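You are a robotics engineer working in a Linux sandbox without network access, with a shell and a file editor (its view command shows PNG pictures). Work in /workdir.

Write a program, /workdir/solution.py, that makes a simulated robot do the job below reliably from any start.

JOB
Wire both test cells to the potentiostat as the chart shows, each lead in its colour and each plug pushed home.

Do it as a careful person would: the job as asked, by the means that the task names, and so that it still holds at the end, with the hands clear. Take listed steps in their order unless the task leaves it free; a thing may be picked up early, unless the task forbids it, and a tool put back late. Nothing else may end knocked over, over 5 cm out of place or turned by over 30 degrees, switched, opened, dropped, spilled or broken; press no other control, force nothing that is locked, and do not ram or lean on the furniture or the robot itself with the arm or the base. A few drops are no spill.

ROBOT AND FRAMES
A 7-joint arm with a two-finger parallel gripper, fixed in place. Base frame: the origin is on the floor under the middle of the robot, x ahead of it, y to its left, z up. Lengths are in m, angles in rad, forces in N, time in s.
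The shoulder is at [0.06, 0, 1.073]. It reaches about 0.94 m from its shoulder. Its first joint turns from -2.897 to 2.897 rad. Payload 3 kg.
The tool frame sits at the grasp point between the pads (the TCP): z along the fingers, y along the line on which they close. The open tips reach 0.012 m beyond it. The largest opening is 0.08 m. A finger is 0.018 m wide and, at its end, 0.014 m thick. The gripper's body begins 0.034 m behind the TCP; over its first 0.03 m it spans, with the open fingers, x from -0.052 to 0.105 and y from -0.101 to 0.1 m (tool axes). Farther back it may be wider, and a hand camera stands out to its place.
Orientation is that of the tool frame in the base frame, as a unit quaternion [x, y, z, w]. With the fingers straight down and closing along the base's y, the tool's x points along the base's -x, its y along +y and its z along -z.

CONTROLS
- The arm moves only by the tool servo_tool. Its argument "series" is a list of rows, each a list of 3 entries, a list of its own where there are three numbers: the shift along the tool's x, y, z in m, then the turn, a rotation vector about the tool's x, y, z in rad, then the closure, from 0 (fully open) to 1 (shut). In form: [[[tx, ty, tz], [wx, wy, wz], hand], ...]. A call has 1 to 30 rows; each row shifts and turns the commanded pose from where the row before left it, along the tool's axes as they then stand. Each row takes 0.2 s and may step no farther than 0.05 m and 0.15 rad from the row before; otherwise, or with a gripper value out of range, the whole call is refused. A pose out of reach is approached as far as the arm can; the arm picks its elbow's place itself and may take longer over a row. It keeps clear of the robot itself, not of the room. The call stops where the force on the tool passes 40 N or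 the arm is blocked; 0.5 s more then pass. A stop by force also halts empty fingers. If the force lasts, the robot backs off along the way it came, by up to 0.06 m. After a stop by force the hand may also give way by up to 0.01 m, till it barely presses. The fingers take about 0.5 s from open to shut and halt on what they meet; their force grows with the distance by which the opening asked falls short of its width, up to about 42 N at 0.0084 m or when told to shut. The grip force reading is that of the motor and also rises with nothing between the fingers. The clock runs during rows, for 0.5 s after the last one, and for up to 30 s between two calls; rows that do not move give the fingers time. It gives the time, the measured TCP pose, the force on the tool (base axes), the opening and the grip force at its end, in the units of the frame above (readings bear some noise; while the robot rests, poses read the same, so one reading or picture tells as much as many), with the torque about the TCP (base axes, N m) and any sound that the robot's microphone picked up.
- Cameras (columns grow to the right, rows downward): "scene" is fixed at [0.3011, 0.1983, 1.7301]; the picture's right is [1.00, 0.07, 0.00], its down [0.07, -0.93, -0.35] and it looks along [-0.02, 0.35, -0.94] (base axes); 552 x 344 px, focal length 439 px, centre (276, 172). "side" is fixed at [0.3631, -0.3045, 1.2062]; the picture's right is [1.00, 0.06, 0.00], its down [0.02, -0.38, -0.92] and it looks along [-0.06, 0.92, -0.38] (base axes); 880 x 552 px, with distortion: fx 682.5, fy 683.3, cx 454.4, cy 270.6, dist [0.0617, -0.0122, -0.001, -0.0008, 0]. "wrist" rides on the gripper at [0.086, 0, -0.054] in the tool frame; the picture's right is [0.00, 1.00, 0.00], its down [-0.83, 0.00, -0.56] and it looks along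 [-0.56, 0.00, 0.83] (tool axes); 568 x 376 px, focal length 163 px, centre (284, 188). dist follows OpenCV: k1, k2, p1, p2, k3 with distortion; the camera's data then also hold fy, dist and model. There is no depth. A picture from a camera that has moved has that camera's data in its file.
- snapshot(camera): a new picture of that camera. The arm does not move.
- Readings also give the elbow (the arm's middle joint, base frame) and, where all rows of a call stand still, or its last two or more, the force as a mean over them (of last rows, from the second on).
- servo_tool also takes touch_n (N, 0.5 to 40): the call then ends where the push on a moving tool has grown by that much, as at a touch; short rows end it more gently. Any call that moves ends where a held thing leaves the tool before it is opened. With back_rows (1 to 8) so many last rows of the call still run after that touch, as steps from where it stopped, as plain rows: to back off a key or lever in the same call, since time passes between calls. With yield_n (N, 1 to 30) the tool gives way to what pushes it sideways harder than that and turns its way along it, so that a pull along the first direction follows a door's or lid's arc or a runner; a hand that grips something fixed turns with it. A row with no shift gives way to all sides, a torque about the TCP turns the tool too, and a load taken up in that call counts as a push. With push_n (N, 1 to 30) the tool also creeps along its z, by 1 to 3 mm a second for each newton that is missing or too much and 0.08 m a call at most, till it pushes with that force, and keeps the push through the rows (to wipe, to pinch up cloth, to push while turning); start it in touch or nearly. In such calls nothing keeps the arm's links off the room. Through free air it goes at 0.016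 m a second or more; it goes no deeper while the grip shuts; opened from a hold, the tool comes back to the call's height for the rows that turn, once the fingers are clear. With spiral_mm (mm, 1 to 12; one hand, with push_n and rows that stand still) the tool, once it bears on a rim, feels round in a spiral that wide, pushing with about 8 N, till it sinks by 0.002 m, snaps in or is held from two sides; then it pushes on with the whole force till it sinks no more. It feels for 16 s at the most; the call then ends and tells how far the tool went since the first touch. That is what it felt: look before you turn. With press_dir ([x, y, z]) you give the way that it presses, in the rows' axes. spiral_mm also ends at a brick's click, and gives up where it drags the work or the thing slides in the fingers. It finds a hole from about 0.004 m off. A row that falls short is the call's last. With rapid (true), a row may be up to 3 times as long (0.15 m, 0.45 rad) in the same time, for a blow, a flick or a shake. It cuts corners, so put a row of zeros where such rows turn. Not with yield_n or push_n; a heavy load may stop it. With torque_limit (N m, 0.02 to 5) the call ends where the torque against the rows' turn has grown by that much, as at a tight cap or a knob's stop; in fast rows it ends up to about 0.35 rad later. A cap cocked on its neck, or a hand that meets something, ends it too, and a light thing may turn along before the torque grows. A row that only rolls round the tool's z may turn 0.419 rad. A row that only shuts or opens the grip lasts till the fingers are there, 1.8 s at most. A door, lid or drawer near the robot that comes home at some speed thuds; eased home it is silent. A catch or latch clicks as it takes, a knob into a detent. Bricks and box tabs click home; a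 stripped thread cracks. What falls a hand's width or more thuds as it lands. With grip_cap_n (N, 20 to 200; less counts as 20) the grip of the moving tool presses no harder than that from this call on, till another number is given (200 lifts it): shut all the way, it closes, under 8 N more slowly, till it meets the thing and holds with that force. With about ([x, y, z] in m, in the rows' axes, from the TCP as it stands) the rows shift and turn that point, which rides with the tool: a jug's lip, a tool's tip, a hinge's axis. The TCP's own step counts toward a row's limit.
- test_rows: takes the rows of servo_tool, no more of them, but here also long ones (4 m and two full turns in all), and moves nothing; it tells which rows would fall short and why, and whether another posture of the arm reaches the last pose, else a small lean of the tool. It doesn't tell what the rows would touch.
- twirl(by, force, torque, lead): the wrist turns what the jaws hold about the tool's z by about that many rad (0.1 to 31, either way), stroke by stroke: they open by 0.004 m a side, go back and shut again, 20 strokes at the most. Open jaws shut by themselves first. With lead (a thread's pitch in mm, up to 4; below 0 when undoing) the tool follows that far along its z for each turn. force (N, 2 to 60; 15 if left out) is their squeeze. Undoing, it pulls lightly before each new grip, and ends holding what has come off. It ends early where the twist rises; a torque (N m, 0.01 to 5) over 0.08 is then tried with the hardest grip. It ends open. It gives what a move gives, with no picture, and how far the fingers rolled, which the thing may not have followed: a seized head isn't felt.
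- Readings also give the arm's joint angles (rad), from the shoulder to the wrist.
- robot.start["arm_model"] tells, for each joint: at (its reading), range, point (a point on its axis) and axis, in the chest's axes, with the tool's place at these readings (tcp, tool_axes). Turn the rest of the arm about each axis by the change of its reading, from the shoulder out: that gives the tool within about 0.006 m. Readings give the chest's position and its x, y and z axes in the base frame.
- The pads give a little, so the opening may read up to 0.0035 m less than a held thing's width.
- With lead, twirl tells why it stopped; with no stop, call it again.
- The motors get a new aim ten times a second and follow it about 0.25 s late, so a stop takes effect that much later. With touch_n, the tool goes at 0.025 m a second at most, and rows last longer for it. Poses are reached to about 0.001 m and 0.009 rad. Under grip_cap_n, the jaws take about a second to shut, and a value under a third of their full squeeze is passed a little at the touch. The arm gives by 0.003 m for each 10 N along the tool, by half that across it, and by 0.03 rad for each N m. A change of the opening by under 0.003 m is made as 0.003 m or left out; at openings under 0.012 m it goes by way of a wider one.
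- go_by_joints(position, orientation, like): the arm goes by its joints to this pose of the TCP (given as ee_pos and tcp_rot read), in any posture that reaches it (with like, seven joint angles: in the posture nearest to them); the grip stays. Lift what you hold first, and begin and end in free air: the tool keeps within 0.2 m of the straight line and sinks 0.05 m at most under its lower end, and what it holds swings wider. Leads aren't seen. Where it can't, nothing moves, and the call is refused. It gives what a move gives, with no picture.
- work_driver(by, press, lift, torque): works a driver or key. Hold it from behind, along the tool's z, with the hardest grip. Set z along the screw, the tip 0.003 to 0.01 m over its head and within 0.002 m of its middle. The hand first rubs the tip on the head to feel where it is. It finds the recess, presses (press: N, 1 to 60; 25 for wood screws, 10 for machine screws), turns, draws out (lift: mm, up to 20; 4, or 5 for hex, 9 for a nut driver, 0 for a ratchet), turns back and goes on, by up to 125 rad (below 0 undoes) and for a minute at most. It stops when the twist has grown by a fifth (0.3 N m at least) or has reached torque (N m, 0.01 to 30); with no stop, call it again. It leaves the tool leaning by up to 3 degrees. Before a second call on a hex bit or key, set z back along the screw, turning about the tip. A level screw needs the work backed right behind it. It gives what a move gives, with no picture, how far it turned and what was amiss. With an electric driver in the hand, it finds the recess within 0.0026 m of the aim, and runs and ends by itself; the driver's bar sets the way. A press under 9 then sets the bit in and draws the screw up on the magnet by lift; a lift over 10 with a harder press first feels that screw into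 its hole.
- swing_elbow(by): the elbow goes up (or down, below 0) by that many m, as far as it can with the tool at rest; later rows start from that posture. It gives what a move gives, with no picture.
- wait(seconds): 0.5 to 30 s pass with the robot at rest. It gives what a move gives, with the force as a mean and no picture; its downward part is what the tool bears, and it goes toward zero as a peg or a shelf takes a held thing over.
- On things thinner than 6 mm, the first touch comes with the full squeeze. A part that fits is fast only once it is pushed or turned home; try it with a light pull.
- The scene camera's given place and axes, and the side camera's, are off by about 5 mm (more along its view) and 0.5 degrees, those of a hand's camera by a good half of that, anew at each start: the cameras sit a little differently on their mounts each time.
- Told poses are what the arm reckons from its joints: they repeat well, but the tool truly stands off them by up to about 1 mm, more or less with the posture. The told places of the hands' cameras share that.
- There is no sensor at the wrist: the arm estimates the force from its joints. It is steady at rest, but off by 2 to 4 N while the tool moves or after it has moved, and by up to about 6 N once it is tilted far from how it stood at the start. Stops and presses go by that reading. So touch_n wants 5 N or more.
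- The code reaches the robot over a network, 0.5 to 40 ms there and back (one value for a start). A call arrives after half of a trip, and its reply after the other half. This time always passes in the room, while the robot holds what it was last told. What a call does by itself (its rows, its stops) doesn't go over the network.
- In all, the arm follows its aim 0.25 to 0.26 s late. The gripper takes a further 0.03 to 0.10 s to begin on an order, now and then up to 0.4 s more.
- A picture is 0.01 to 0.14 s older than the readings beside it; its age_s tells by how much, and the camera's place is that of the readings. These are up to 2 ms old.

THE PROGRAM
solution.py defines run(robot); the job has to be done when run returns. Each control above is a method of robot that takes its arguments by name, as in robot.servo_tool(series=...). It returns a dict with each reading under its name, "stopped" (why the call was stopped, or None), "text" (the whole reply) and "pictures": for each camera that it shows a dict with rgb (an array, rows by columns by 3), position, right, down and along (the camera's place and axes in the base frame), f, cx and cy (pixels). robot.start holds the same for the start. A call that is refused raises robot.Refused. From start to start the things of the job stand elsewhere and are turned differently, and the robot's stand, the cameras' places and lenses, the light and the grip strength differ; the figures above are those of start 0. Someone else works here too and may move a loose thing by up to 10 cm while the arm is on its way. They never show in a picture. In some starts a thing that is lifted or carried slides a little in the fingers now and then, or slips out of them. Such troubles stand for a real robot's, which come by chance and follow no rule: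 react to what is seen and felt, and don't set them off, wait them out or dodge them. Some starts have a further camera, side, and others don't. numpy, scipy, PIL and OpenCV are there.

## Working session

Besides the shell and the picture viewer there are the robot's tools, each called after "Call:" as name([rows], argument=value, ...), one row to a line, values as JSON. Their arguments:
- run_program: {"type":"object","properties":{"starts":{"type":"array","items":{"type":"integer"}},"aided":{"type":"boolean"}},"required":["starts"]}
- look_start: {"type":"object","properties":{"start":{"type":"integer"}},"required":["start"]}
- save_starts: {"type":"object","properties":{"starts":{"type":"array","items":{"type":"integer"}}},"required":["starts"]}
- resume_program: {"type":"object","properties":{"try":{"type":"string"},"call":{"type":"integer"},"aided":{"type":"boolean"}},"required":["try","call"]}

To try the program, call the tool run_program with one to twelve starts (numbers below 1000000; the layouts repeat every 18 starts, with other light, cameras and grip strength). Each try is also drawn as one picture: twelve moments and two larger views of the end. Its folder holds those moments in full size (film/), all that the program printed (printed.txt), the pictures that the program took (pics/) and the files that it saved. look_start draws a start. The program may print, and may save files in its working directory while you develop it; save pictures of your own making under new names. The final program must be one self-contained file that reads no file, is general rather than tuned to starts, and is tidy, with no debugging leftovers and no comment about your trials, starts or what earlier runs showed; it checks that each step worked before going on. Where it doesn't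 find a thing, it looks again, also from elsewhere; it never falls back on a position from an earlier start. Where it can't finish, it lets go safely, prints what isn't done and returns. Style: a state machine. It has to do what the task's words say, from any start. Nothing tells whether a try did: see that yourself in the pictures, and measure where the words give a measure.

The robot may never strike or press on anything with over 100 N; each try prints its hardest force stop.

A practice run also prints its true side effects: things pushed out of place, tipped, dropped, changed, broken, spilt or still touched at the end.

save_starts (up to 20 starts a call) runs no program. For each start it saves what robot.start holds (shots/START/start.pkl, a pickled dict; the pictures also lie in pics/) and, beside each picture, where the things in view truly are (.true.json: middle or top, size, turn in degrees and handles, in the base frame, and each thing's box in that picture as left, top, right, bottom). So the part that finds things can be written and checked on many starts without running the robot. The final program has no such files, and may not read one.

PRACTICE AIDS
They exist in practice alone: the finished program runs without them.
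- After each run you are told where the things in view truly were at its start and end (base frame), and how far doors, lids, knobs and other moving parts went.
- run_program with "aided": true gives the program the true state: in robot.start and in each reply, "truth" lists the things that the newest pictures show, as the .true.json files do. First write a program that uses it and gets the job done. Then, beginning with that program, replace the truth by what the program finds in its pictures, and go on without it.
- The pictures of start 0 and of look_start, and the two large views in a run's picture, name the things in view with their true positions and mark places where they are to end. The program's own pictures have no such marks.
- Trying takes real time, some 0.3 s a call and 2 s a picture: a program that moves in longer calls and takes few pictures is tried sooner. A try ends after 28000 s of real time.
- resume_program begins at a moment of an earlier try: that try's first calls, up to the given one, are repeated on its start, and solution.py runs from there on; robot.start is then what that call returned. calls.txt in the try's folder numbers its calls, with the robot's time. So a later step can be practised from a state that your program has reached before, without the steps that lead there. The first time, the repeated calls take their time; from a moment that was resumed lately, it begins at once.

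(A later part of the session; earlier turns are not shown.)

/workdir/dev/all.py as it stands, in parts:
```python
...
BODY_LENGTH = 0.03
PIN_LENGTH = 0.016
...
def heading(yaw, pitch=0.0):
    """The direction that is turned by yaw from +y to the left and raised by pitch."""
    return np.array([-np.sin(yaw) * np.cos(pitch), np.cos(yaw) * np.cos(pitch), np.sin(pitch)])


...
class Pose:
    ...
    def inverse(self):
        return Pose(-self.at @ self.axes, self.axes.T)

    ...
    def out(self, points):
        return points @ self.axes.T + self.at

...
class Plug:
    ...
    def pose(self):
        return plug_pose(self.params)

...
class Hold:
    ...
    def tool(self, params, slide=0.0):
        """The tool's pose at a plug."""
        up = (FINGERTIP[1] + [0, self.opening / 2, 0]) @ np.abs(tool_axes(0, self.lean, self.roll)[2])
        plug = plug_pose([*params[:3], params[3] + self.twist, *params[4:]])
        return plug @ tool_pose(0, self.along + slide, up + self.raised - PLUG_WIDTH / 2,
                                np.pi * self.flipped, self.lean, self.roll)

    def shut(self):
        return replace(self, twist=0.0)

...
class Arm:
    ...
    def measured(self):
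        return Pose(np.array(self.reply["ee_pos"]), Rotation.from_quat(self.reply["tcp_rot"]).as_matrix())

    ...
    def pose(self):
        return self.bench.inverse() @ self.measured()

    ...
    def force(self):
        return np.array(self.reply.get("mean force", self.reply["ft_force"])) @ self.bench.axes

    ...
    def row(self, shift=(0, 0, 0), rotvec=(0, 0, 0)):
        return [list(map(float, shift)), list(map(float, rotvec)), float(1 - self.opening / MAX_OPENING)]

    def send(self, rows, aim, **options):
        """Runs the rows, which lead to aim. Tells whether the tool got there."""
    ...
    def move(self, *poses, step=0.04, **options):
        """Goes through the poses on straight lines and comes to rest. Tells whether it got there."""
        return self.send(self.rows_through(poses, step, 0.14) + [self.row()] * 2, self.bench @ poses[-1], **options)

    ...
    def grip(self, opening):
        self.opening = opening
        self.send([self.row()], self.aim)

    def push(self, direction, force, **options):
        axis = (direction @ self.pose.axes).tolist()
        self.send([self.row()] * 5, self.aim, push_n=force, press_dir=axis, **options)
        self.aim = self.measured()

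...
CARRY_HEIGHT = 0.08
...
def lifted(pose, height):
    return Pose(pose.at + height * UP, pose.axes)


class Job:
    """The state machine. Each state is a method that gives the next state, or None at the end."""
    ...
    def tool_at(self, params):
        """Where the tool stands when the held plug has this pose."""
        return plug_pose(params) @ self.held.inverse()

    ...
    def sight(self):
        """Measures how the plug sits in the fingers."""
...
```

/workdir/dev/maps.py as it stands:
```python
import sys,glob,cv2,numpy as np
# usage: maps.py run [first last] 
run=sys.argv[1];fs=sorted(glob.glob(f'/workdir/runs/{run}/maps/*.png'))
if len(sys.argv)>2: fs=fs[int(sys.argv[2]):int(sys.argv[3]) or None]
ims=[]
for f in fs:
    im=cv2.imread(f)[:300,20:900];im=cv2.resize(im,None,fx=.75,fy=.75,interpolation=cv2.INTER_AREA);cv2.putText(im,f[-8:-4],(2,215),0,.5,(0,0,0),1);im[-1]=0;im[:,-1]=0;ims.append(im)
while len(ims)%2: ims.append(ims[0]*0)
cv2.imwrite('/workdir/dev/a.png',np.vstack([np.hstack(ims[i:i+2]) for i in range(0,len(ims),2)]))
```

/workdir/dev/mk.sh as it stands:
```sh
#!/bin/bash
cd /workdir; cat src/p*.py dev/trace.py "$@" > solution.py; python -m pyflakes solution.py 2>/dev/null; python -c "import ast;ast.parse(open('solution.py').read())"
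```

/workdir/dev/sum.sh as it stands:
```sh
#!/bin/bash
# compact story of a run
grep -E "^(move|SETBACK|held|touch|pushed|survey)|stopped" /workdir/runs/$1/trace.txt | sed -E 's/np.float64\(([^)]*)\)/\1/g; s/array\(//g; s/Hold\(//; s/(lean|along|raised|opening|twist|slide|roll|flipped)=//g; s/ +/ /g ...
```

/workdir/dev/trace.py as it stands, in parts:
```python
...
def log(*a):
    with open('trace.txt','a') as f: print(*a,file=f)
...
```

View /workdir/dev/a.png

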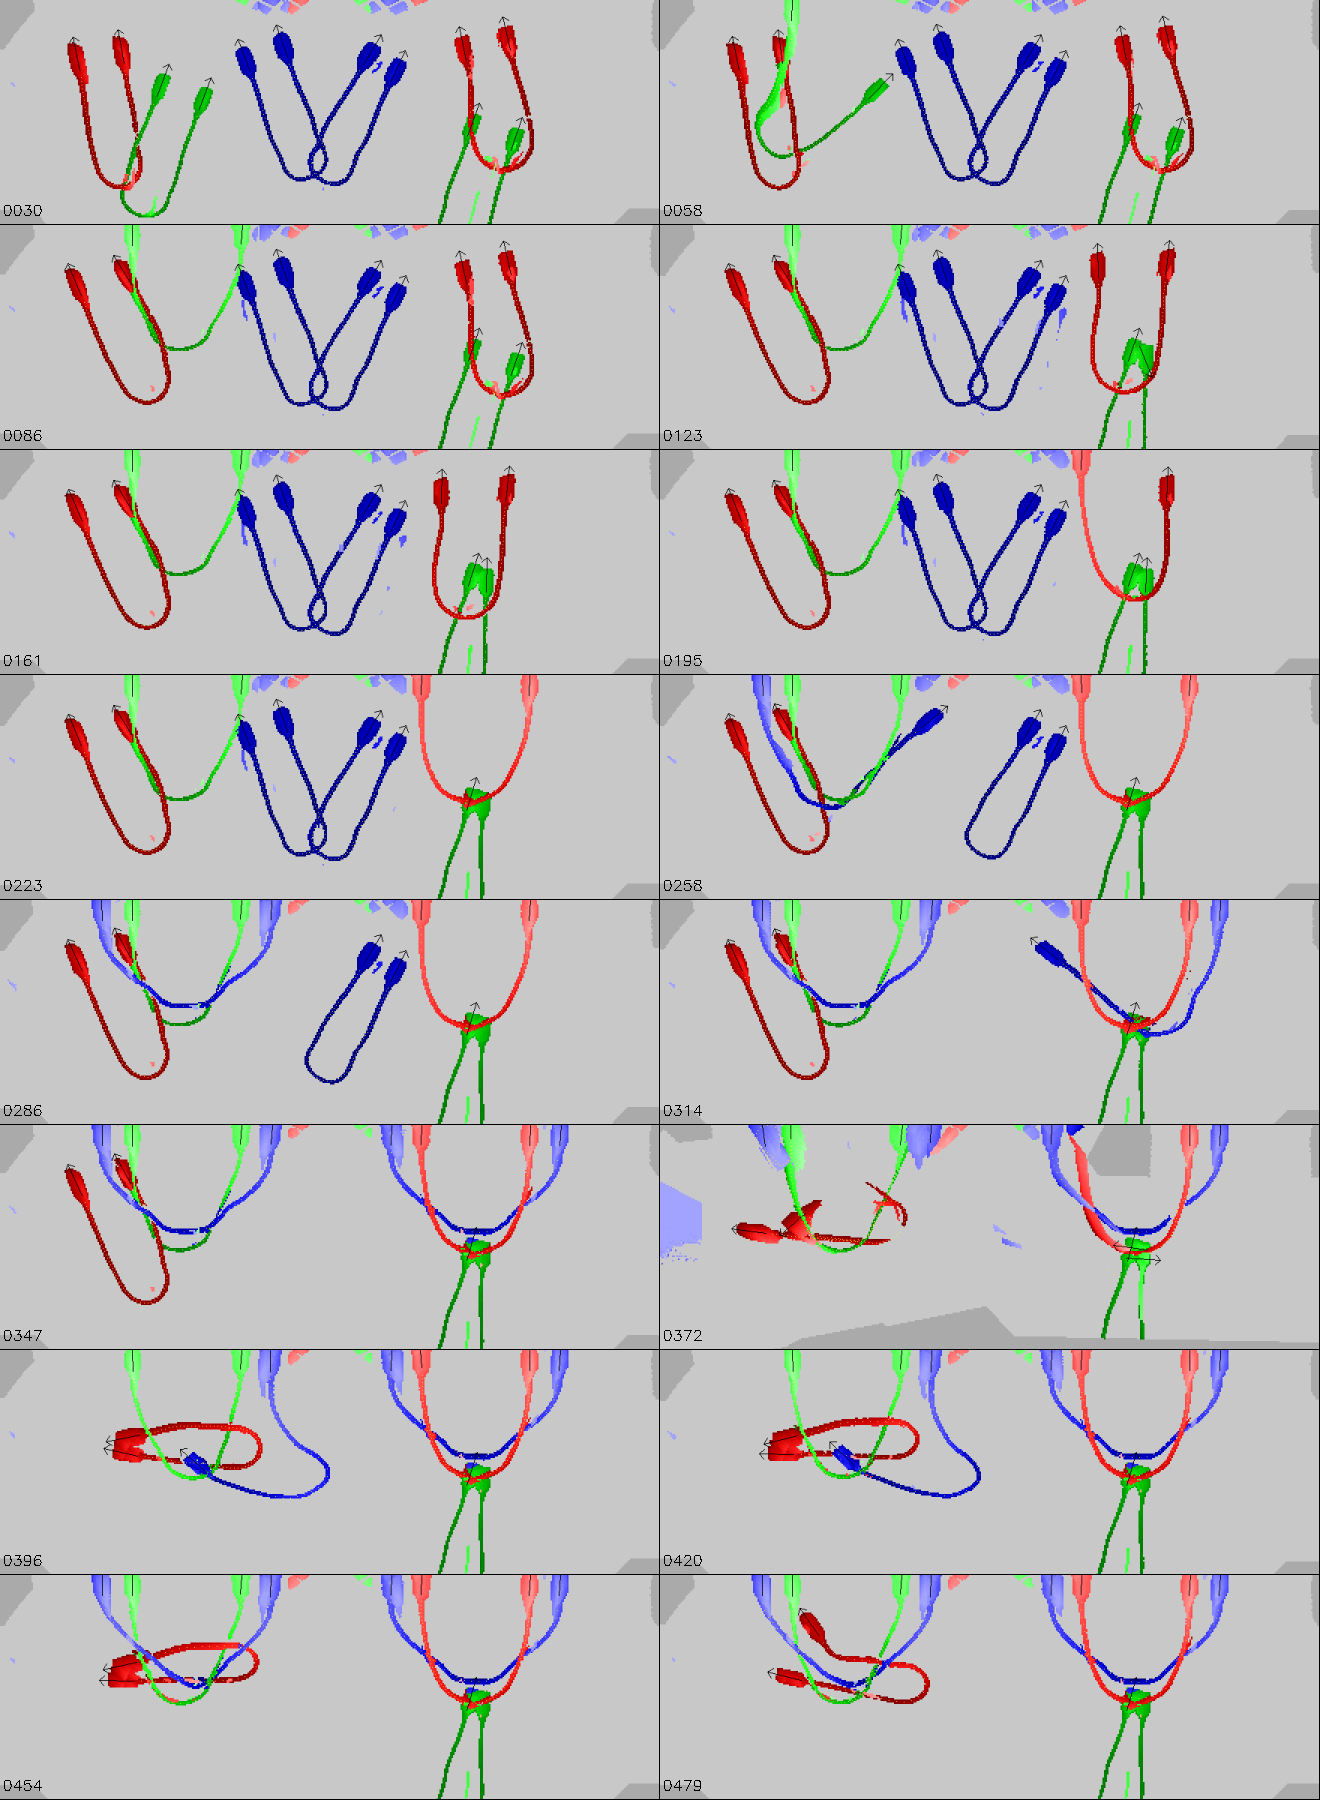

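```bash
cd /workdir/dev; cat > e5.py <<'E'

import os
def exp_insert(self):
    arm, goal, ahead = self.arm, self.move.goal, heading(0)
    st=int(os.getcwd().split('start')[-1])
    hold=self.move.hold.shut()
    def off(): return ((arm.pose @ self.held).at - goal[:3])*1e3
    def F(): return arm.force.round(0)
    def wiggle(amp,axis,force=22):
        tip=self.held.out(np.array([0,BODY_LENGTH/2+0.008,0]))
        ax=(axis@arm.pose.axes)*amp
        rows=[arm.row(rotvec=ax*k/2) for k in (1,1,-1,-1,-1,-1,1,1)]
        arm.send(rows,arm.aim,push_n=force,press_dir=(ahead@arm.pose.axes).tolist(),about=tip.tolist());arm.aim=arm.measured()
    def regrip():
        arm.grip(0.021);arm.grip(0);arm.push(ahead,22)
    strategies={'yield':lambda:arm.push(ahead,22,yield_n=3),'wig':lambda:wiggle(0.1,np.array([1.,0,0])),'regrip':regrip,'hard':lambda:arm.push(ahead,29)}
    order={0:['yield','wig','regrip'],1:['wig','regrip','yield'],2:['regrip','wig','yield'],3:['hard','wig','regrip'],4:['wig','yield','regrip'],7:['yield','regrip','wig']}[st]
    def attempt(dx,dz,pitch,yaw=0):
        arm.clicked=False
        tipy=BODY_LENGTH/2+PIN_LENGTH
        g=goal+[dx+tipy*np.sin(yaw),0,dz-tipy*np.sin(pitch),yaw,pitch,0]
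        before=self.tool_at(g-[0,PIN_LENGTH+0.006,0,0,0,0])
        arm.move(before)
        arm.move(self.tool_at(g),step=0.002,touch_n=8)
        s=f'dx{dx*1e3:.1f} dz{dz*1e3:.1f} p{pitch} y{yaw}: touch {off()[1]:.1f}'
        if not arm.clicked and off()[1]<-13:
            arm.push(ahead,20,spiral_mm=4);s+=f' spiral {off()[1]:.1f} {arm.clicked}'
        if not arm.clicked and off()[1]>-14:
            arm.push(ahead,22);s+=f' push {off()[1]:.1f} {F()} {arm.clicked}'
            for name in order:
                if arm.clicked: break
                try: strategies[name]()
                except self.robot.Refused as e: s+=' refused '+str(e)[:80]
                s+=f' | {name} {off()[1]:.1f} {F()} {arm.clicked}'
        log('EXP',s,'OK' if arm.clicked else 'FAIL')
        return arm.clicked
    def reset():
        arm.grip(0.024);t=hold.tool(goal);arm.move(t);arm.move(t);arm.grip(0);self.held=hold.tool(np.zeros(6)).inverse()
        arm.move(self.tool_at(goal-[0,0.024,0,0,0,0]),step=0.003)
    arm.move(lifted(self.tool_at(goal-[0,.024,0,0,0,0]),.035))
    if not attempt(0,0,0): return
    trials=[(0,0,0),(0,0,.06),(0,0,-.06),(0,0,.12),(0,0,-.12),(.0015,0,0),(-.0015,0,0),(0,.0015,0),(0,-.0015,0),(.003,0,0),(-.003,0,0),(0,.003,0),(0,-.003,0),(0,.002,.1),(0,-.002,-.1),(0,0,0,.05),(0,0,.2),(0,0,-.2)]
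    for t in trials:
        reset()
        if not attempt(*t):
            for k in range(3):
                arm.move(self.tool_at(goal-[0,0.024,0,0,0,0]),self.tool_at([goal[0], -0.055, CARRY_HEIGHT, 0, 0, 0]),step=0.01);self.sight()
                arm.move(lifted(self.tool_at(goal-[0,.024,0,0,0,0]),.035))
                if attempt(0,0,0): break
            else: return
Job.insert=exp_insert
E
./mk.sh dev/e5.py
```

```text
(no output)
```

Call:
run_program(starts=[0,1,2,3], aided=true)

```text
start 0: the program ran to its end; ended at 414 s after 250 calls; force stops 1, the hardest at 40 N; side effects: ec green lead1 a is still touched; picture: runs/009_start0/film.png
truly, at the start (base frame, m): green lead middle [0.17, 0.591, 0.739]; green plug middle [0.222, 0.69, 0.743], turned -44.0 degrees; green plug middle [0.266, 0.648, 0.743], turned -44.0 degrees; blue lead middle [0.232, 0.507, 0.739]; blue plug middle [0.308, 0.59, 0.743], turned -58.0 degrees; blue plug middle [0.34, 0.539, 0.743], turned -58.0 degrees; red lead middle [0.015, 0.69, 0.739]; red plug middle [0.091, 0.773, 0.743], turned -58.0 degrees; red plug middle [0.123, 0.722, 0.743], turned -58.0 degrees; green lead middle [0.495, 0.292, 0.739]; green plug middle [0.57, 0.375, 0.743], turned -58.0 degrees; green plug middle [0.602, 0.324, 0.743], turned -58.0 degrees; blue lead middle [0.38, 0.4, 0.739]; blue plug middle [0.395, 0.511, 0.743], turned -23.0 degrees; blue plug middle [0.45, 0.488, 0.743], turned -23.0 degrees; red lead middle [0.374, 0.261, 0.739]
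truly, at the end (base frame, m): green lead middle [0.159, 0.673, 0.75]; green plug middle [0.235, 0.773, 0.78], turned -46.0 degrees; green plug middle [0.273, 0.652, 0.743], turned -78.0 degrees; blue lead middle [0.232, 0.507, 0.739]; blue plug middle [0.308, 0.59, 0.743], turned -58.0 degrees; blue plug middle [0.34, 0.539, 0.743], turned -58.0 degrees; red lead middle [0.015, 0.69, 0.739]; red plug middle [0.091, 0.773, 0.743], turned -58.0 degrees; red plug middle [0.123, 0.722, 0.743], turned -58.0 degrees; green lead middle [0.495, 0.292, 0.739]; green plug middle [0.57, 0.375, 0.743], turned -58.0 degrees; green plug middle [0.602, 0.324, 0.743], turned -58.0 degrees; blue lead middle [0.38, 0.4, 0.739]; blue plug middle [0.395, 0.511, 0.743], turned -23.0 degrees; blue plug middle [0.45, 0.488, 0.743], turned -23.0 degrees; red lead middle [0.374, 0.261, 0.739]

start 1: the program ran to its end; ended at 425 s after 254 calls; force stops 0; side effects: none; picture: runs/009_start1/film.png
truly, at the start (base frame, m): green lead middle [0.323, 0.482, 0.739]; green plug middle [0.371, 0.584, 0.743], turned -41.0 degrees; green plug middle [0.416, 0.545, 0.743], turned -41.0 degrees; blue lead middle [0.381, 0.368, 0.739]; blue plug middle [0.452, 0.455, 0.743], turned -55.0 degrees; blue plug middle [0.487, 0.406, 0.743], turned -55.0 degrees; red lead middle [0.194, 0.575, 0.739]; red plug middle [0.245, 0.675, 0.743], turned -42.0 degrees; red plug middle [0.29, 0.635, 0.743], turned -42.0 degrees; green lead middle [0.693, 0.094, 0.739]; green plug middle [0.735, 0.197, 0.743], turned -38.0 degrees; green plug middle [0.783, 0.161, 0.743], turned -38.0 degrees; blue lead middle [0.445, 0.276, 0.739]; blue plug middle [0.507, 0.369, 0.743], turned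 -50.0 degrees; blue plug middle [0.546, 0.323, 0.743], turned -50.0 degrees; red lead middle [0.566, 0.235, 0.739]
truly, at the end (base frame, m): green lead middle [0.364, 0.462, 0.739]; green plug middle [0.373, 0.585, 0.743], turned -20.0 degrees; green plug middle [0.469, 0.516, 0.743], turned -44.0 degrees; blue lead middle [0.381, 0.368, 0.739]; blue plug middle [0.452, 0.455, 0.743], turned -55.0 degrees; blue plug middle [0.487, 0.406, 0.743], turned -55.0 degrees; red lead middle [0.194, 0.575, 0.739]; red plug middle [0.245, 0.675, 0.743], turned -42.0 degrees; red plug middle [0.29, 0.635, 0.743], turned -42.0 degrees; green lead middle [0.693, 0.094, 0.739]; green plug middle [0.735, 0.197, 0.743], turned -38.0 degrees; green plug middle [0.783, 0.161, 0.743], turned -38.0 degrees; blue lead middle [0.445, 0.276, 0.739]; blue plug middle [0.507, 0.369, 0.743], turned -50.0 degrees; blue plug middle [0.546, 0.323, 0.743], turned -50.0 degrees; red lead middle [0.566, 0.235, 0.739]

start 2: the program ran to its end; ended at 390 s after 248 calls; force stops 2, the hardest at 40 N; side effects: none; picture: runs/009_start2/film.png
truly, at the start (base frame, m): green lead middle [0.107, 0.601, 0.739]; green plug middle [0.191, 0.673, 0.743], turned -66.0 degrees; green plug middle [0.218, 0.62, 0.743], turned -66.0 degrees; blue lead middle [0.272, 0.508, 0.739]; blue plug middle [0.293, 0.617, 0.743], turned -25.0 degrees; blue plug middle [0.342, 0.595, 0.743], turned -26.0 degrees; red lead middle [0.098, 0.671, 0.74]; red plug middle [0.135, 0.777, 0.743], turned -35.0 degrees; red plug middle [0.184, 0.742, 0.743], turned -36.0 degrees; green lead middle [0.364, 0.266, 0.739]; green plug middle [0.447, 0.342, 0.743], turned -63.0 degrees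; green plug middle [0.474, 0.289, 0.743], turned -63.0 degrees; blue lead middle [0.318, 0.452, 0.74]; blue plug middle [0.416, 0.505, 0.743], turned -75.0 degrees; blue plug middle [0.426, 0.465, 0.743], turned -70.0 degrees; red lead middle [0.475, 0.319, 0.745]
truly, at the end (base frame, m): green lead middle [0.132, 0.673, 0.742]; green plug middle [0.227, 0.756, 0.745], turned -67.0 degrees; green plug middle [0.244, 0.614, 0.743], turned -100.0 degrees; blue lead middle [0.272, 0.508, 0.739]; blue plug middle [0.293, 0.617, 0.743], turned -25.0 degrees; blue plug middle [0.342, 0.595, 0.743], turned -26.0 degrees; red lead middle [0.097, 0.671, 0.74]; red plug middle [0.135, 0.777, 0.743], turned -35.0 degrees; red plug middle [0.185, 0.742, 0.743], turned -36.0 degrees; green lead middle [0.364, 0.266, 0.739]; green plug middle [0.447, 0.342, 0.743], turned -63.0 degrees; green plug middle [0.474, 0.289, 0.743], turned -63.0 degrees; blue lead middle [0.318, 0.452, 0.74]; blue plug middle [0.416, 0.505, 0.743], turned -75.0 degrees; blue plug middle [0.426, 0.465, 0.743], turned -70.0 degrees; red lead middle [0.475, 0.319, 0.745]

start 3: the program ran to its end; ended at 366 s after 225 calls; force stops 0; side effects: ec green lead1 a is still touched; picture: runs/009_start3/film.png
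truly, at the start (base frame, m): green lead middle [0.38, 0.362, 0.739]; green plug middle [0.475, 0.421, 0.743], turned -74.0 degrees; green plug middle [0.492, 0.364, 0.743], turned -74.0 degrees; blue lead middle [0.426, 0.281, 0.739]; blue plug middle [0.536, 0.304, 0.743], turned -94.0 degrees; blue plug middle [0.532, 0.244, 0.743], turned -94.0 degrees; red lead middle [0.4, 0.566, 0.739]; red plug middle [0.512, 0.554, 0.743], turned -112.0 degrees; red plug middle [0.49, 0.498, 0.743], turned -112.0 degrees; green lead middle [0.423, -0.114, 0.739]; green plug middle [0.531, -0.084, 0.743], turned -90.0 degrees; green plug middle [0.531, -0.144, 0.743], turned -90.0 degrees; blue lead middle [0.404, 0.082, 0.739]; blue plug middle [0.473, 0.172, 0.743], turned -53.0 degrees; blue plug middle [0.507, 0.122, 0.743], turned -56.0 degrees; red lead middle [0.434, 0.057, 0.74]
truly, at the end (base frame, m): green lead middle [0.48, 0.467, 0.752]; green plug middle [0.613, 0.48, 0.78], turned -91.0 degrees; green plug middle [0.513, 0.348, 0.743], turned -141.0 degrees; blue lead middle [0.426, 0.281, 0.739]; blue plug middle [0.536, 0.304, 0.743], turned -94.0 degrees; blue plug middle [0.532, 0.244, 0.743], turned -94.0 degrees; red lead middle [0.4, 0.566, 0.739]; red plug middle [0.512, 0.554, 0.743], turned -112.0 degrees; red plug middle [0.49, 0.498, 0.743], turned -112.0 degrees; green lead middle [0.423, -0.114, 0.739]; green plug middle [0.531, -0.084, 0.743], turned -90.0 degrees; green plug middle [0.531, -0.144, 0.743], turned -90.0 degrees; blue lead middle [0.404, 0.082, 0.739]; blue plug middle [0.473, 0.172, 0.743], turned -53.0 degrees; blue plug middle [0.507, 0.122, 0.743], turned -56.0 degrees; red lead middle [0.434, 0.057, 0.74]
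```

```bash
cd /workdir; for s in 0 1 2 3; do echo == $s; grep -h -E "^(EXP|move)" runs/009_start$s/trace.txt | sed -E 's/.*Hold/Hold/; s/ +/ /g; s/False/-/g; s/True/+/g' | cut -c1-170; done
```

```text
== 0
Hold(lean=0.25, along=-0.007, raised=0.0015, opening=0.03, twist=0, slide=0.0, roll=0.0, flipped=-), array([-0.2648, -0.0149, 0.0451, 0. , 0. , 0. ]))
EXP dx0.0 dz0.0 p0 y0: touch -5.3 push 0.1 [ 5. -16. 3.] + OK
EXP dx0.0 dz0.0 p0 y0: touch -9.3 push -0.3 [ 4. -12. 3.] + OK
EXP dx0.0 dz0.0 p0.06 y0: touch -11.4 push -5.8 [ 6. -16. 3.] - | yield -5.6 [ 4. -21. 2.] - | wig 1.0 [ 4. -20. 3.] + OK
EXP dx0.0 dz0.0 p-0.06 y0: touch -6.0 push -4.6 [ 7. -20. 6.] - | yield -4.6 [ 3. -21. 3.] - | wig 0.6 [ -1. -13. -3.] + OK
EXP dx0.0 dz0.0 p0.12 y0: touch -11.9 push -9.0 [ 7. -18. 4.] - | yield -8.7 [ 5. -21. 2.] - | wig -2.5 [ 5. -18. 6.] - | regrip 0.3 [ 7. -19. 5.] + OK
EXP dx0.0 dz0.0 p-0.12 y0: touch -11.2 push -8.3 [ 7. -19. 5.] - | yield -8.2 [ 3. -20. 2.] - | wig -3.6 [ -2. -11. -4.] - | regrip -0.3 [ 7. -19. 5.] - FAIL
EXP dx0.0 dz0.0 p0 y0: touch -5.3 push 0.3 [ 6. -18. 5.] + OK
EXP dx1.5 dz0.0 p0 y0: touch -5.5 push 0.4 [ 3. -16. 2.] + OK
EXP dx-1.5 dz0.0 p0 y0: touch -15.3 spiral -0.4 + OK
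EXP dx0.0 dz1.5 p0 y0: touch -13.1 spiral 0.3 + OK
EXP dx0.0 dz-1.5 p0 y0: touch -14.0 spiral 0.2 + OK
EXP dx3.0 dz0.0 p0 y0: touch -15.4 spiral 0.6 + OK
EXP dx-3.0 dz0.0 p0 y0: touch -15.8 spiral 0.4 + OK
EXP dx0.0 dz3.0 p0 y0: touch -15.1 spiral -1.7 - push -1.1 [ 6. -19. 4.] - | yield -0.9 [ 3. -21. 2.] - | wig 0.5 [ 1. -18. -0.] + OK
EXP dx0.0 dz-3.0 p0 y0: touch -16.2 spiral -0.1 + OK
EXP dx0.0 dz2.0 p0.1 y0: touch -14.3 spiral 0.6 + OK
EXP dx0.0 dz-2.0 p-0.1 y0: touch -14.8 spiral -8.5 - push -8.5 [ 6. -21. 6.] - | yield -8.4 [ 2. -21. 3.] - | wig -3.5 [-4. -9. -5.] - | regrip -0.6 [ 6. -19. 4.] - FAIL
EXP dx0.0 dz0.0 p0 y0: touch -6.5 push -0.5 [ 5. -16. 7.] + OK
EXP dx0.0 dz0.0 p0 y0.05: touch -6.3 push -3.7 [ 5. -18. 4.] - | yield -3.6 [ 4. -21. 2.] - | wig 0.8 [ -2. -14. -2.] + OK
EXP dx0.0 dz0.0 p0.2 y0: touch -13.6 spiral -10.1 - push -10.1 [ 7. -20. 6.] - | yield -10.0 [ 3. -21. 3.] - | wig -8.2 [ 1. -21. 4.] - | regrip -6.5 [ 7. -20. 4.] - FAIL
EXP dx0.0 dz0.0 p0 y0: touch -5.5 push 0.0 [ 7. -15. 2.] + OK
EXP dx0.0 dz0.0 p-0.2 y0: touch -12.5 push -10.8 [ 7. -20. 5.] - | yield -10.8 [ 3. -21. 2.] - | wig -9.1 [ 1. -2. -2.] - | regrip -7.2 [ 8. -20. 4.] - FAIL
EXP dx0.0 dz0.0 p0 y0: touch -4.5 push 1.3 [ 7. -16. 5.] + OK
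== 1
Hold(lean=0.25, along=-0.011, raised=0.0015, opening=0.03, twist=0, slide=0.0, roll=0.0, flipped=-), array([-0.12 , -0.015 , 0.0449, 0. , 0. , 0. ]))
EXP dx0.0 dz0.0 p0 y0: touch -3.8 push -1.3 [ 1. -17. 3.] - | wig 3.2 [ -0. -19. 0.] + OK
EXP dx0.0 dz0.0 p0 y0: touch -5.8 push -0.3 [ -0. -14. 2.] + OK
EXP dx0.0 dz0.0 p0.06 y0: touch -10.8 push -7.3 [ 0. -17. 4.] - | wig -0.2 [ -1. -10. 3.] + OK
EXP dx0.0 dz0.0 p-0.06 y0: touch -5.8 push -3.8 [ 2. -18. 2.] - | wig 1.1 [ 1. -21. 1.] + OK
EXP dx0.0 dz0.0 p0.12 y0: touch -13.2 spiral -5.3 - push -5.3 [ 1. -20. 4.] - | wig 0.9 [ -1. -19. 1.] + OK
EXP dx0.0 dz0.0 p-0.12 y0: touch -12.7 push -9.2 [ 2. -16. 4.] - | wig -0.4 [ 0. -6. -5.] + OK
EXP dx1.5 dz0.0 p0 y0: touch -13.7 spiral 0.7 + OK
EXP dx-1.5 dz0.0 p0 y0: touch -9.5 push 0.4 [ 3. -11. 2.] + OK
EXP dx0.0 dz1.5 p0 y0: touch -11.3 push 0.2 [ 0. -9. -3.] + OK
EXP dx0.0 dz-1.5 p0 y0: touch -15.2 spiral -0.0 + OK
EXP dx3.0 dz0.0 p0 y0: touch -15.7 spiral 0.1 + OK
EXP dx-3.0 dz0.0 p0 y0: touch -15.3 spiral 0.5 + OK
EXP dx0.0 dz3.0 p0 y0: touch -15.8 spiral -0.1 + OK
EXP dx0.0 dz-3.0 p0 y0: touch -16.3 spiral -4.7 - push -4.6 [ 0. -20. 3.] - | wig -0.0 [ 2. -17. 1.] + OK
EXP dx0.0 dz2.0 p0.1 y0: touch -12.2 push -9.7 [ -0. -18. 2.] - | wig -6.2 [ 2. -19. 6.] - | regrip -4.7 [ 1. -20. 4.] - | yield -4.5 [ 1. -21. 1.] - FAIL
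EXP dx0.0 dz0.0 p0 y0: touch -13.3 spiral -4.4 - push -4.4 [ 1. -20. 6.] - | wig 1.4 [ 1. -19. 1.] + OK
EXP dx0.0 dz-2.0 p-0.1 y0: touch -14.6 spiral -7.6 - push -7.7 [ 2. -20. 3.] - | wig -0.2 [ 1. -7. -6.] + OK
EXP dx0.0 dz0.0 p0 y0.05: touch -10.0 push -5.7 [ -0. -15. 2.] - | wig -3.6 [ -2. -20. 4.] - | regrip -3.2 [ 2. -21. 3.] - | yield -3.2 [ 2. -22. 2.] - FAIL
EXP dx0.0 dz0.0 p0 y0: touch -11.6 push -0.1 [ 0. -8. 3.] + OK
EXP dx0.0 dz0.0 p0.2 y0: touch -12.6 push -10.9 [ 1. -18. 4.] - | wig -9.7 [ 1. -22. 3.] - | regrip 12.5 [-1. -4. -0.] - | yield 12.6 [ -1. -21. 2.] - FAIL
EXP dx0.0 dz0.0 p0 y0: touch -0.1 push 24.2 [ 0. -0. -2.] - | wig 26.2 [ 1. -23. 5.] - | regrip 26.2 [ 1. -21. 5.] - | yield 26.2 [ 1. -21. 2.] - FAIL
EXP dx0.0 dz0.0 p0 y0: touch 0.4 push 24.6 [ 0. -1. -1.] - | wig 38.2 [ 0. -20. -1.] - | regrip 38.2 [ 2. -20. 3.] - | yield 38.2 [ 1. -22. 2.] - FAIL
EXP dx0.0 dz0.0 p0 y0: touch 0.5 push 22.9 [ 1. -1. -1.] - | wig 37.1 [ -0. -18. -3.] - | regrip 37.1 [ 3. -20. 2.] - | yield 37.0 [ 2. -22. 1.] - FAIL
== 2
Hold(lean=0.25, along=-0.011, raised=0.0015, opening=0.03, twist=0, slide=0.0, roll=0.0, flipped=-), array([-0.2651, -0.0148, 0.045 , 0. , 0. , 0. ]))
EXP dx0.0 dz0.0 p0 y0: touch -12.2 push 0.9 [ 3. -8. 2.] + OK
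EXP dx0.0 dz0.0 p0 y0: touch -5.2 push 0.7 [ 1. -15. 4.] + OK
EXP dx0.0 dz0.0 p0.06 y0: touch -11.7 push -7.0 [ 3. -16. 3.] - | regrip -5.9 [ 6. -20. 5.] - | wig 0.7 [ 6. -20. 6.] + OK
EXP dx0.0 dz0.0 p-0.06 y0: touch -8.0 push -3.3 [ 2. -16. 4.] - | regrip 1.9 [ 5. -17. 5.] + OK
EXP dx0.0 dz0.0 p0.12 y0: touch -12.8 push -9.3 [ 2. -18. 3.] - | regrip -5.4 [ 6. -17. 5.] - | wig 0.8 [ 4. -18. 4.] + OK
EXP dx0.0 dz0.0 p-0.12 y0: touch -10.9 push -7.4 [ 5. -18. 5.] - | regrip -5.2 [ 6. -18. 5.] - | wig 2.9 [ 3. -13. 3.] + OK
EXP dx1.5 dz0.0 p0 y0: touch -7.1 push -0.7 [ -0. -15. 3.] + OK
EXP dx-1.5 dz0.0 p0 y0: touch -6.0 push -0.4 [ 6. -15. 3.] + OK
EXP dx0.0 dz1.5 p0 y0: touch -6.3 push -0.0 [ 2. -15. 2.] + OK
EXP dx0.0 dz-1.5 p0 y0: touch -14.2 spiral 0.3 + OK
EXP dx3.0 dz0.0 p0 y0: touch -15.7 spiral 0.2 + OK
EXP dx-3.0 dz0.0 p0 y0: touch -15.2 spiral 0.3 + OK
EXP dx0.0 dz3.0 p0 y0: touch -15.7 spiral 0.2 + OK
EXP dx0.0 dz-3.0 p0 y0: touch -16.3 spiral -0.5 + OK
EXP dx0.0 dz2.0 p0.1 y0: touch -9.1 push -7.1 [ 3. -18. 1.] - | regrip -6.1 [ 7. -20. 4.] - | wig 1.1 [ 6. -15. 3.] + OK
EXP dx0.0 dz-2.0 p-0.1 y0: touch -14.9 spiral -7.5 - push -7.3 [ 6. -21. 6.] - | regrip -5.4 [ 6. -19. 5.] - | wig 1.3 [ 4. -15. 4.] + OK
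EXP dx0.0 dz0.0 p0 y0.05: touch -11.5 push -5.8 [ 3. -15. 3.] - | regrip -5.0 [ 7. -20. 5.] - | wig 0.9 [ 4. -18. 3.] + OK
EXP dx0.0 dz0.0 p0.2 y0: touch -11.6 push -9.7 [ 2. -19. 3.] - | regrip 14.4 [ 2. -4. 1.] - | wig 14.5 [ 9. -24. 7.] - | yield 14.5 [ 3. -21. 2.] - FAIL
EXP dx0.0 dz0.0 p0 y0: touch -0.4 push 14.0 [ 4. -12. 2.] - | regrip 14.5 [ 7. -21. 3.] - | wig 11.2 [-1. -4. 1.] - | yield 14.9 [ 2. -16. 1.] - FAIL
EXP dx0.0 dz0.0 p0 y0: touch 0.1 push 14.3 [ 4. -13. 2.] - | regrip 14.8 [ 7. -22. 4.] - | wig 13.2 [-1. -7. 0.] - | yield 14.7 [ 1. -18. 2.] - FAIL
EXP dx0.0 dz0.0 p0 y0: touch -0.4 push 14.2 [ 4. -13. 2.] - | regrip 14.8 [ 6. -21. 3.] - | wig 13.3 [ 3. -8. 4.] - | yield 14.9 [ 2. -17. 1.] - FAIL
== 3
Hold(lean=0.25, along=-0.011, raised=0.0015, opening=0.03, twist=0, slide=0.0, roll=0.0, flipped=-), array([-0.2648, -0.0148, 0.0452, 0. , 0. , 0. ]))
EXP dx0.0 dz0.0 p0 y0: touch -13.0 push 0.1 [ 2. -10. 2.] + OK
EXP dx0.0 dz0.0 p0 y0: touch -5.3 push 0.7 [ 3. -16. 2.] + OK
EXP dx0.0 dz0.0 p0.06 y0: touch -12.6 push -8.0 [ 4. -16. 1.] - | hard -7.6 [ 8. -28. 3.] - | wig 1.4 [ 2. -16. 4.] + OK
EXP dx0.0 dz0.0 p-0.06 y0: touch -8.9 push 0.5 [ 0. -13. 1.] + OK
EXP dx0.0 dz0.0 p0.12 y0: touch -12.0 push -9.7 [ 3. -18. 0.] - | hard -8.8 [ 4. -28. 3.] - | wig -6.1 [ 4. -19. 2.] - | regrip -3.3 [ 5. -18. 3.] - FAIL
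EXP dx0.0 dz0.0 p0 y0: touch -9.5 push 1.8 [ 2. -11. 1.] + OK
EXP dx0.0 dz0.0 p-0.12 y0: touch -12.3 push -10.1 [ 2. -19. 1.] - | hard -8.2 [ 4. -26. 1.] - | wig 0.7 [ 1. -16. -7.] + OK
EXP dx1.5 dz0.0 p0 y0: touch -12.0 push -0.9 [ -1. -10. 1.] + OK
EXP dx-1.5 dz0.0 p0 y0: touch -13.6 spiral 0.4 + OK
EXP dx0.0 dz1.5 p0 y0: touch -5.0 push 0.6 [ 2. -15. -1.] + OK
EXP dx0.0 dz-1.5 p0 y0: touch -14.5 spiral 0.4 + OK
EXP dx3.0 dz0.0 p0 y0: touch -16.2 spiral 0.0 + OK
EXP dx-3.0 dz0.0 p0 y0: touch -15.9 spiral 0.3 + OK
EXP dx0.0 dz3.0 p0 y0: touch -15.1 spiral -5.4 - push -5.3 [ 3. -20. 3.] - | hard 1.1 [ 5. -22. 2.] + OK
EXP dx0.0 dz-3.0 p0 y0: touch -15.6 spiral 0.3 + OK
EXP dx0.0 dz2.0 p0.1 y0: touch -12.2 push -7.2 [ 2. -17. 1.] - | hard -6.7 [ 5. -28. 3.] - | wig 1.2 [ 2. -14. 2.] + OK
EXP dx0.0 dz-2.0 p-0.1 y0: touch -15.2 spiral -7.1 - push -6.7 [ 4. -20. 5.] - | hard 1.1 [ 5. -21. 2.] + OK
EXP dx0.0 dz0.0 p0 y0.05: touch -6.7 push -3.6 [ 2. -17. 5.] - | hard 0.7 [ 2. -26. 4.] + OK
EXP dx0.0 dz0.0 p0.2 y0: touch -13.4 spiral -0.0 + OK
EXP dx0.0 dz0.0 p-0.2 y0: touch -12.8 push -9.6 [ 2. -18. 2.] - | hard -9.3 [ 5. -28. 4.] - | wig -5.5 [ -1. -15. -4.] - | regrip -3.6 [ 7. -18. 5.] - FAIL
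EXP dx0.0 dz0.0 p0 y0: touch -4.8 push 2.0 [ 2. -14. 2.] + OK
```

```bash
cd /workdir/dev; sed -i 's/fx=.75,fy=.75/fx=.56,fy=.56/; s/(2,215)/(2,160)/; s/len(ims)%2/len(ims)%3/; s/ims\[i:i+2\]/ims[i:i+3]/; s/len(ims),2)/len(ims),3)/' maps.py; python maps.py 008_start1; cp a.png b.png; python maps.py 008_start3; python -c "
import cv2,numpy as np
cv2.imwrite('a.png',np.vstack([cv2.imread('b.png'),cv2.imread('a.png')]))"; cd ..; for s in 1 3; do dev/sum.sh 008_start$s 125| grep -E "^(move|SETB)" | sed 's/move (//' | cut -c1-125; echo; done
```

```text
[-0.1761, -0.0488, 0.0077, 0.0652, -0.0125, 0. ]), 'green socket 4', 1.6295, 0.25, -0.011, 0.0015, 0.03, 0, 0.0, 0.0, F
SETBACK The plug had to be put down.
[-0.2344, -0.0526, 0.008 , 0.3284, 0.0145, 0. ]), 'green socket 2', 0.8600, 0.25, -0.011, 0.0015, 0.03, 0, 0.0, 0.0, Fa
[-0.1399, -0.0532, 0.0067, -0.4731, -0.0147, 0. ]), 'green socket 4', 2.5645, 0.25, -0.011, 0.0015, 0.034, 0.2, 0.0, 0.
[ 0.1778, -0.0522, 0.0072, 5.7293, -0.0064, -0. ]), 'red socket 9', 2.9895, 0.25, -0.007, 0.0015, 0.04, 0.4, 0.0, 0.0, 
[ 0.2311, -0.0821, 0.0075, 5.6834, -0.0086, -0. ]), 'red socket 11', 2.82, 0.25, -0.007, 0.0015, 0.03, 0, 0.02, 0.0, Fa
[-0.088 , -0.0865, 0.0078, 6.1086, -0.0127, 0. ]), 'blue socket 1', 1.6639, 0.25, -0.003, 0.0015, 0.03, 0, 0.0, 0.0, Fa
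[-0.0723, -0.1036, 0.0073, 5.2688, -0.0002, -0. ]), 'blue socket 5', 3.7341, 0.25, -0.011, 0.0015, 0.034, 0.2, 0.0, 0.0
[ 0.0726, -0.1129, 0.0082, 6.1958, -0.0073, 0. ]), 'blue socket 12', 1.2600, 0.25, -0.003, 0.0015, 0.03, 0, 0.0, 0.0, F
[ 0.078 , -0.1142, 0.0075, 1.08 , 0.0161, -0. ]), 'blue socket 8', 4.0996, 0.45, -0.011, 0.0015, 0.03, 0, 0.0, 0.0, Fal
SETBACK The plug had to be put down.
[ 0.161 , -0.0568, 0.0081, 0.3632, 0.0104, 0. ]), 'blue socket 8', 4.3834, 0.25, -0.011, 0.0015, 0.034, -0.2, 0.0, 0.0,
[-0.3293, -0.0746, 0.0075, 0.0451, -0.0367, 0. ]), 'red socket 3', 3.2384, 0.25, -0.011, 0.0015, 0.023, 0, 0.0, 0.0, Fa
[-0.3878, -0.0737, 0.0091, 0.7102, -0.0204, -0. ]), 'red socket 6', 6.6653, 0.45, -0.011, 0.0015, 0.04, -0.4, 0.02, 0.0
[ 0.2956, -0.0679, 0.0083, 0.1212, -0.0197, 0. ]), 'green socket 10', 7.8484, 0.25, -0.011, 0.0015, 0.03, 0, -0.05, 0.0
[ 0.3538, -0.056 , 0.0081, 5.7863, -0.0402, -0. ]), 'green socket 7', 4.8706, 0.25, -0.007, 0.0015, 0.04, 0.4, 0.0, 0.0

[-0.2055, -0.152 , 0.008 , 0.2847, -0.0197, 0. ]), 'green socket 2', 1.4656, 0.25, -0.011, 0.0015, 0.03, 0, 0.0, 0.0, F
[-0.136 , -0.1157, 0.0074, 5.387 , 0.0118, -0. ]), 'green socket 4', 1.6996, 0.25, -0.011, 0.0015, 0.03, 0, 0.0, 0.0, F
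[ 0.2042, -0.0906, 0.0076, 6.1081, -0.0283, -0. ]), 'red socket 11', 0.8600, 0.25, -0.007, 0.0015, 0.03, 0, 0.0, 0.0, F
[ 0.1295, -0.0689, 0.0088, 0.2562, -0.0363, 0. ]), 'red socket 9', 1.6996, 0.25, -0.007, 0.0015, 0.03, 0, 0.0, 0.0, Fal
[ 0.0597, -0.1035, 0.0077, 1.093 , -0.0276, 0. ]), 'blue socket 12', 4.49, 0.45, -0.011, 0.0045, 0.034, -0.2, 0.0, 0.0,
[ 0.035 , -0.1438, 0.0077, 1.4165, -0.0575, -0. ]), 'blue socket 8', 2.3796, 0.25, -0.007, 0.0015, 0.03, 0, 0.0, 0.0, F
[-0.0891, -0.0915, 0.0084, -0.0674, -0.033 , -0. ]), 'blue socket 1', 1.4590, 0.25, -0.007, 0.0015, 0.03, 0, 0.0, 0.0, 
[-0.0762, -0.1029, 0.0074, 5.2896, 0.0091, -0. ]), 'blue socket 5', 4.1732, 0.25, -0.007, 0.0015, 0.034, 0.2, 0.0, 0.0,
[ 0.2989, -0.0962, 0.0079, -0.0023, -0.0306, 0. ]), 'green socket 10', 3.9535, 0.25, -0.011, 0.0015, 0.04, 0.4, 0.0, 0.
[ 0.3642, -0.0816, 0.0069, 5.5941, -0.0302, -0. ]), 'green socket 7', 4.2576, 0.35, -0.003, 0.0015, 0.04, 0.4, 0.0, 0.0
[-0.2839, -0.1373, 0.0071, 5.9046, -0.0241, 0. ]), 'red socket 3', 2.0497, 0.25, -0.003, 0.0015, 0.03, 0, 0.0, 0.0, Fal
[-0.3493, -0.0977, 0.0081, 0.7174, -0.0143, 0. ]), 'red socket 6', 5.0773, 0.35, -0.003, 0.0015, 0.034, -0.2, 0.0, 0.0,
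```

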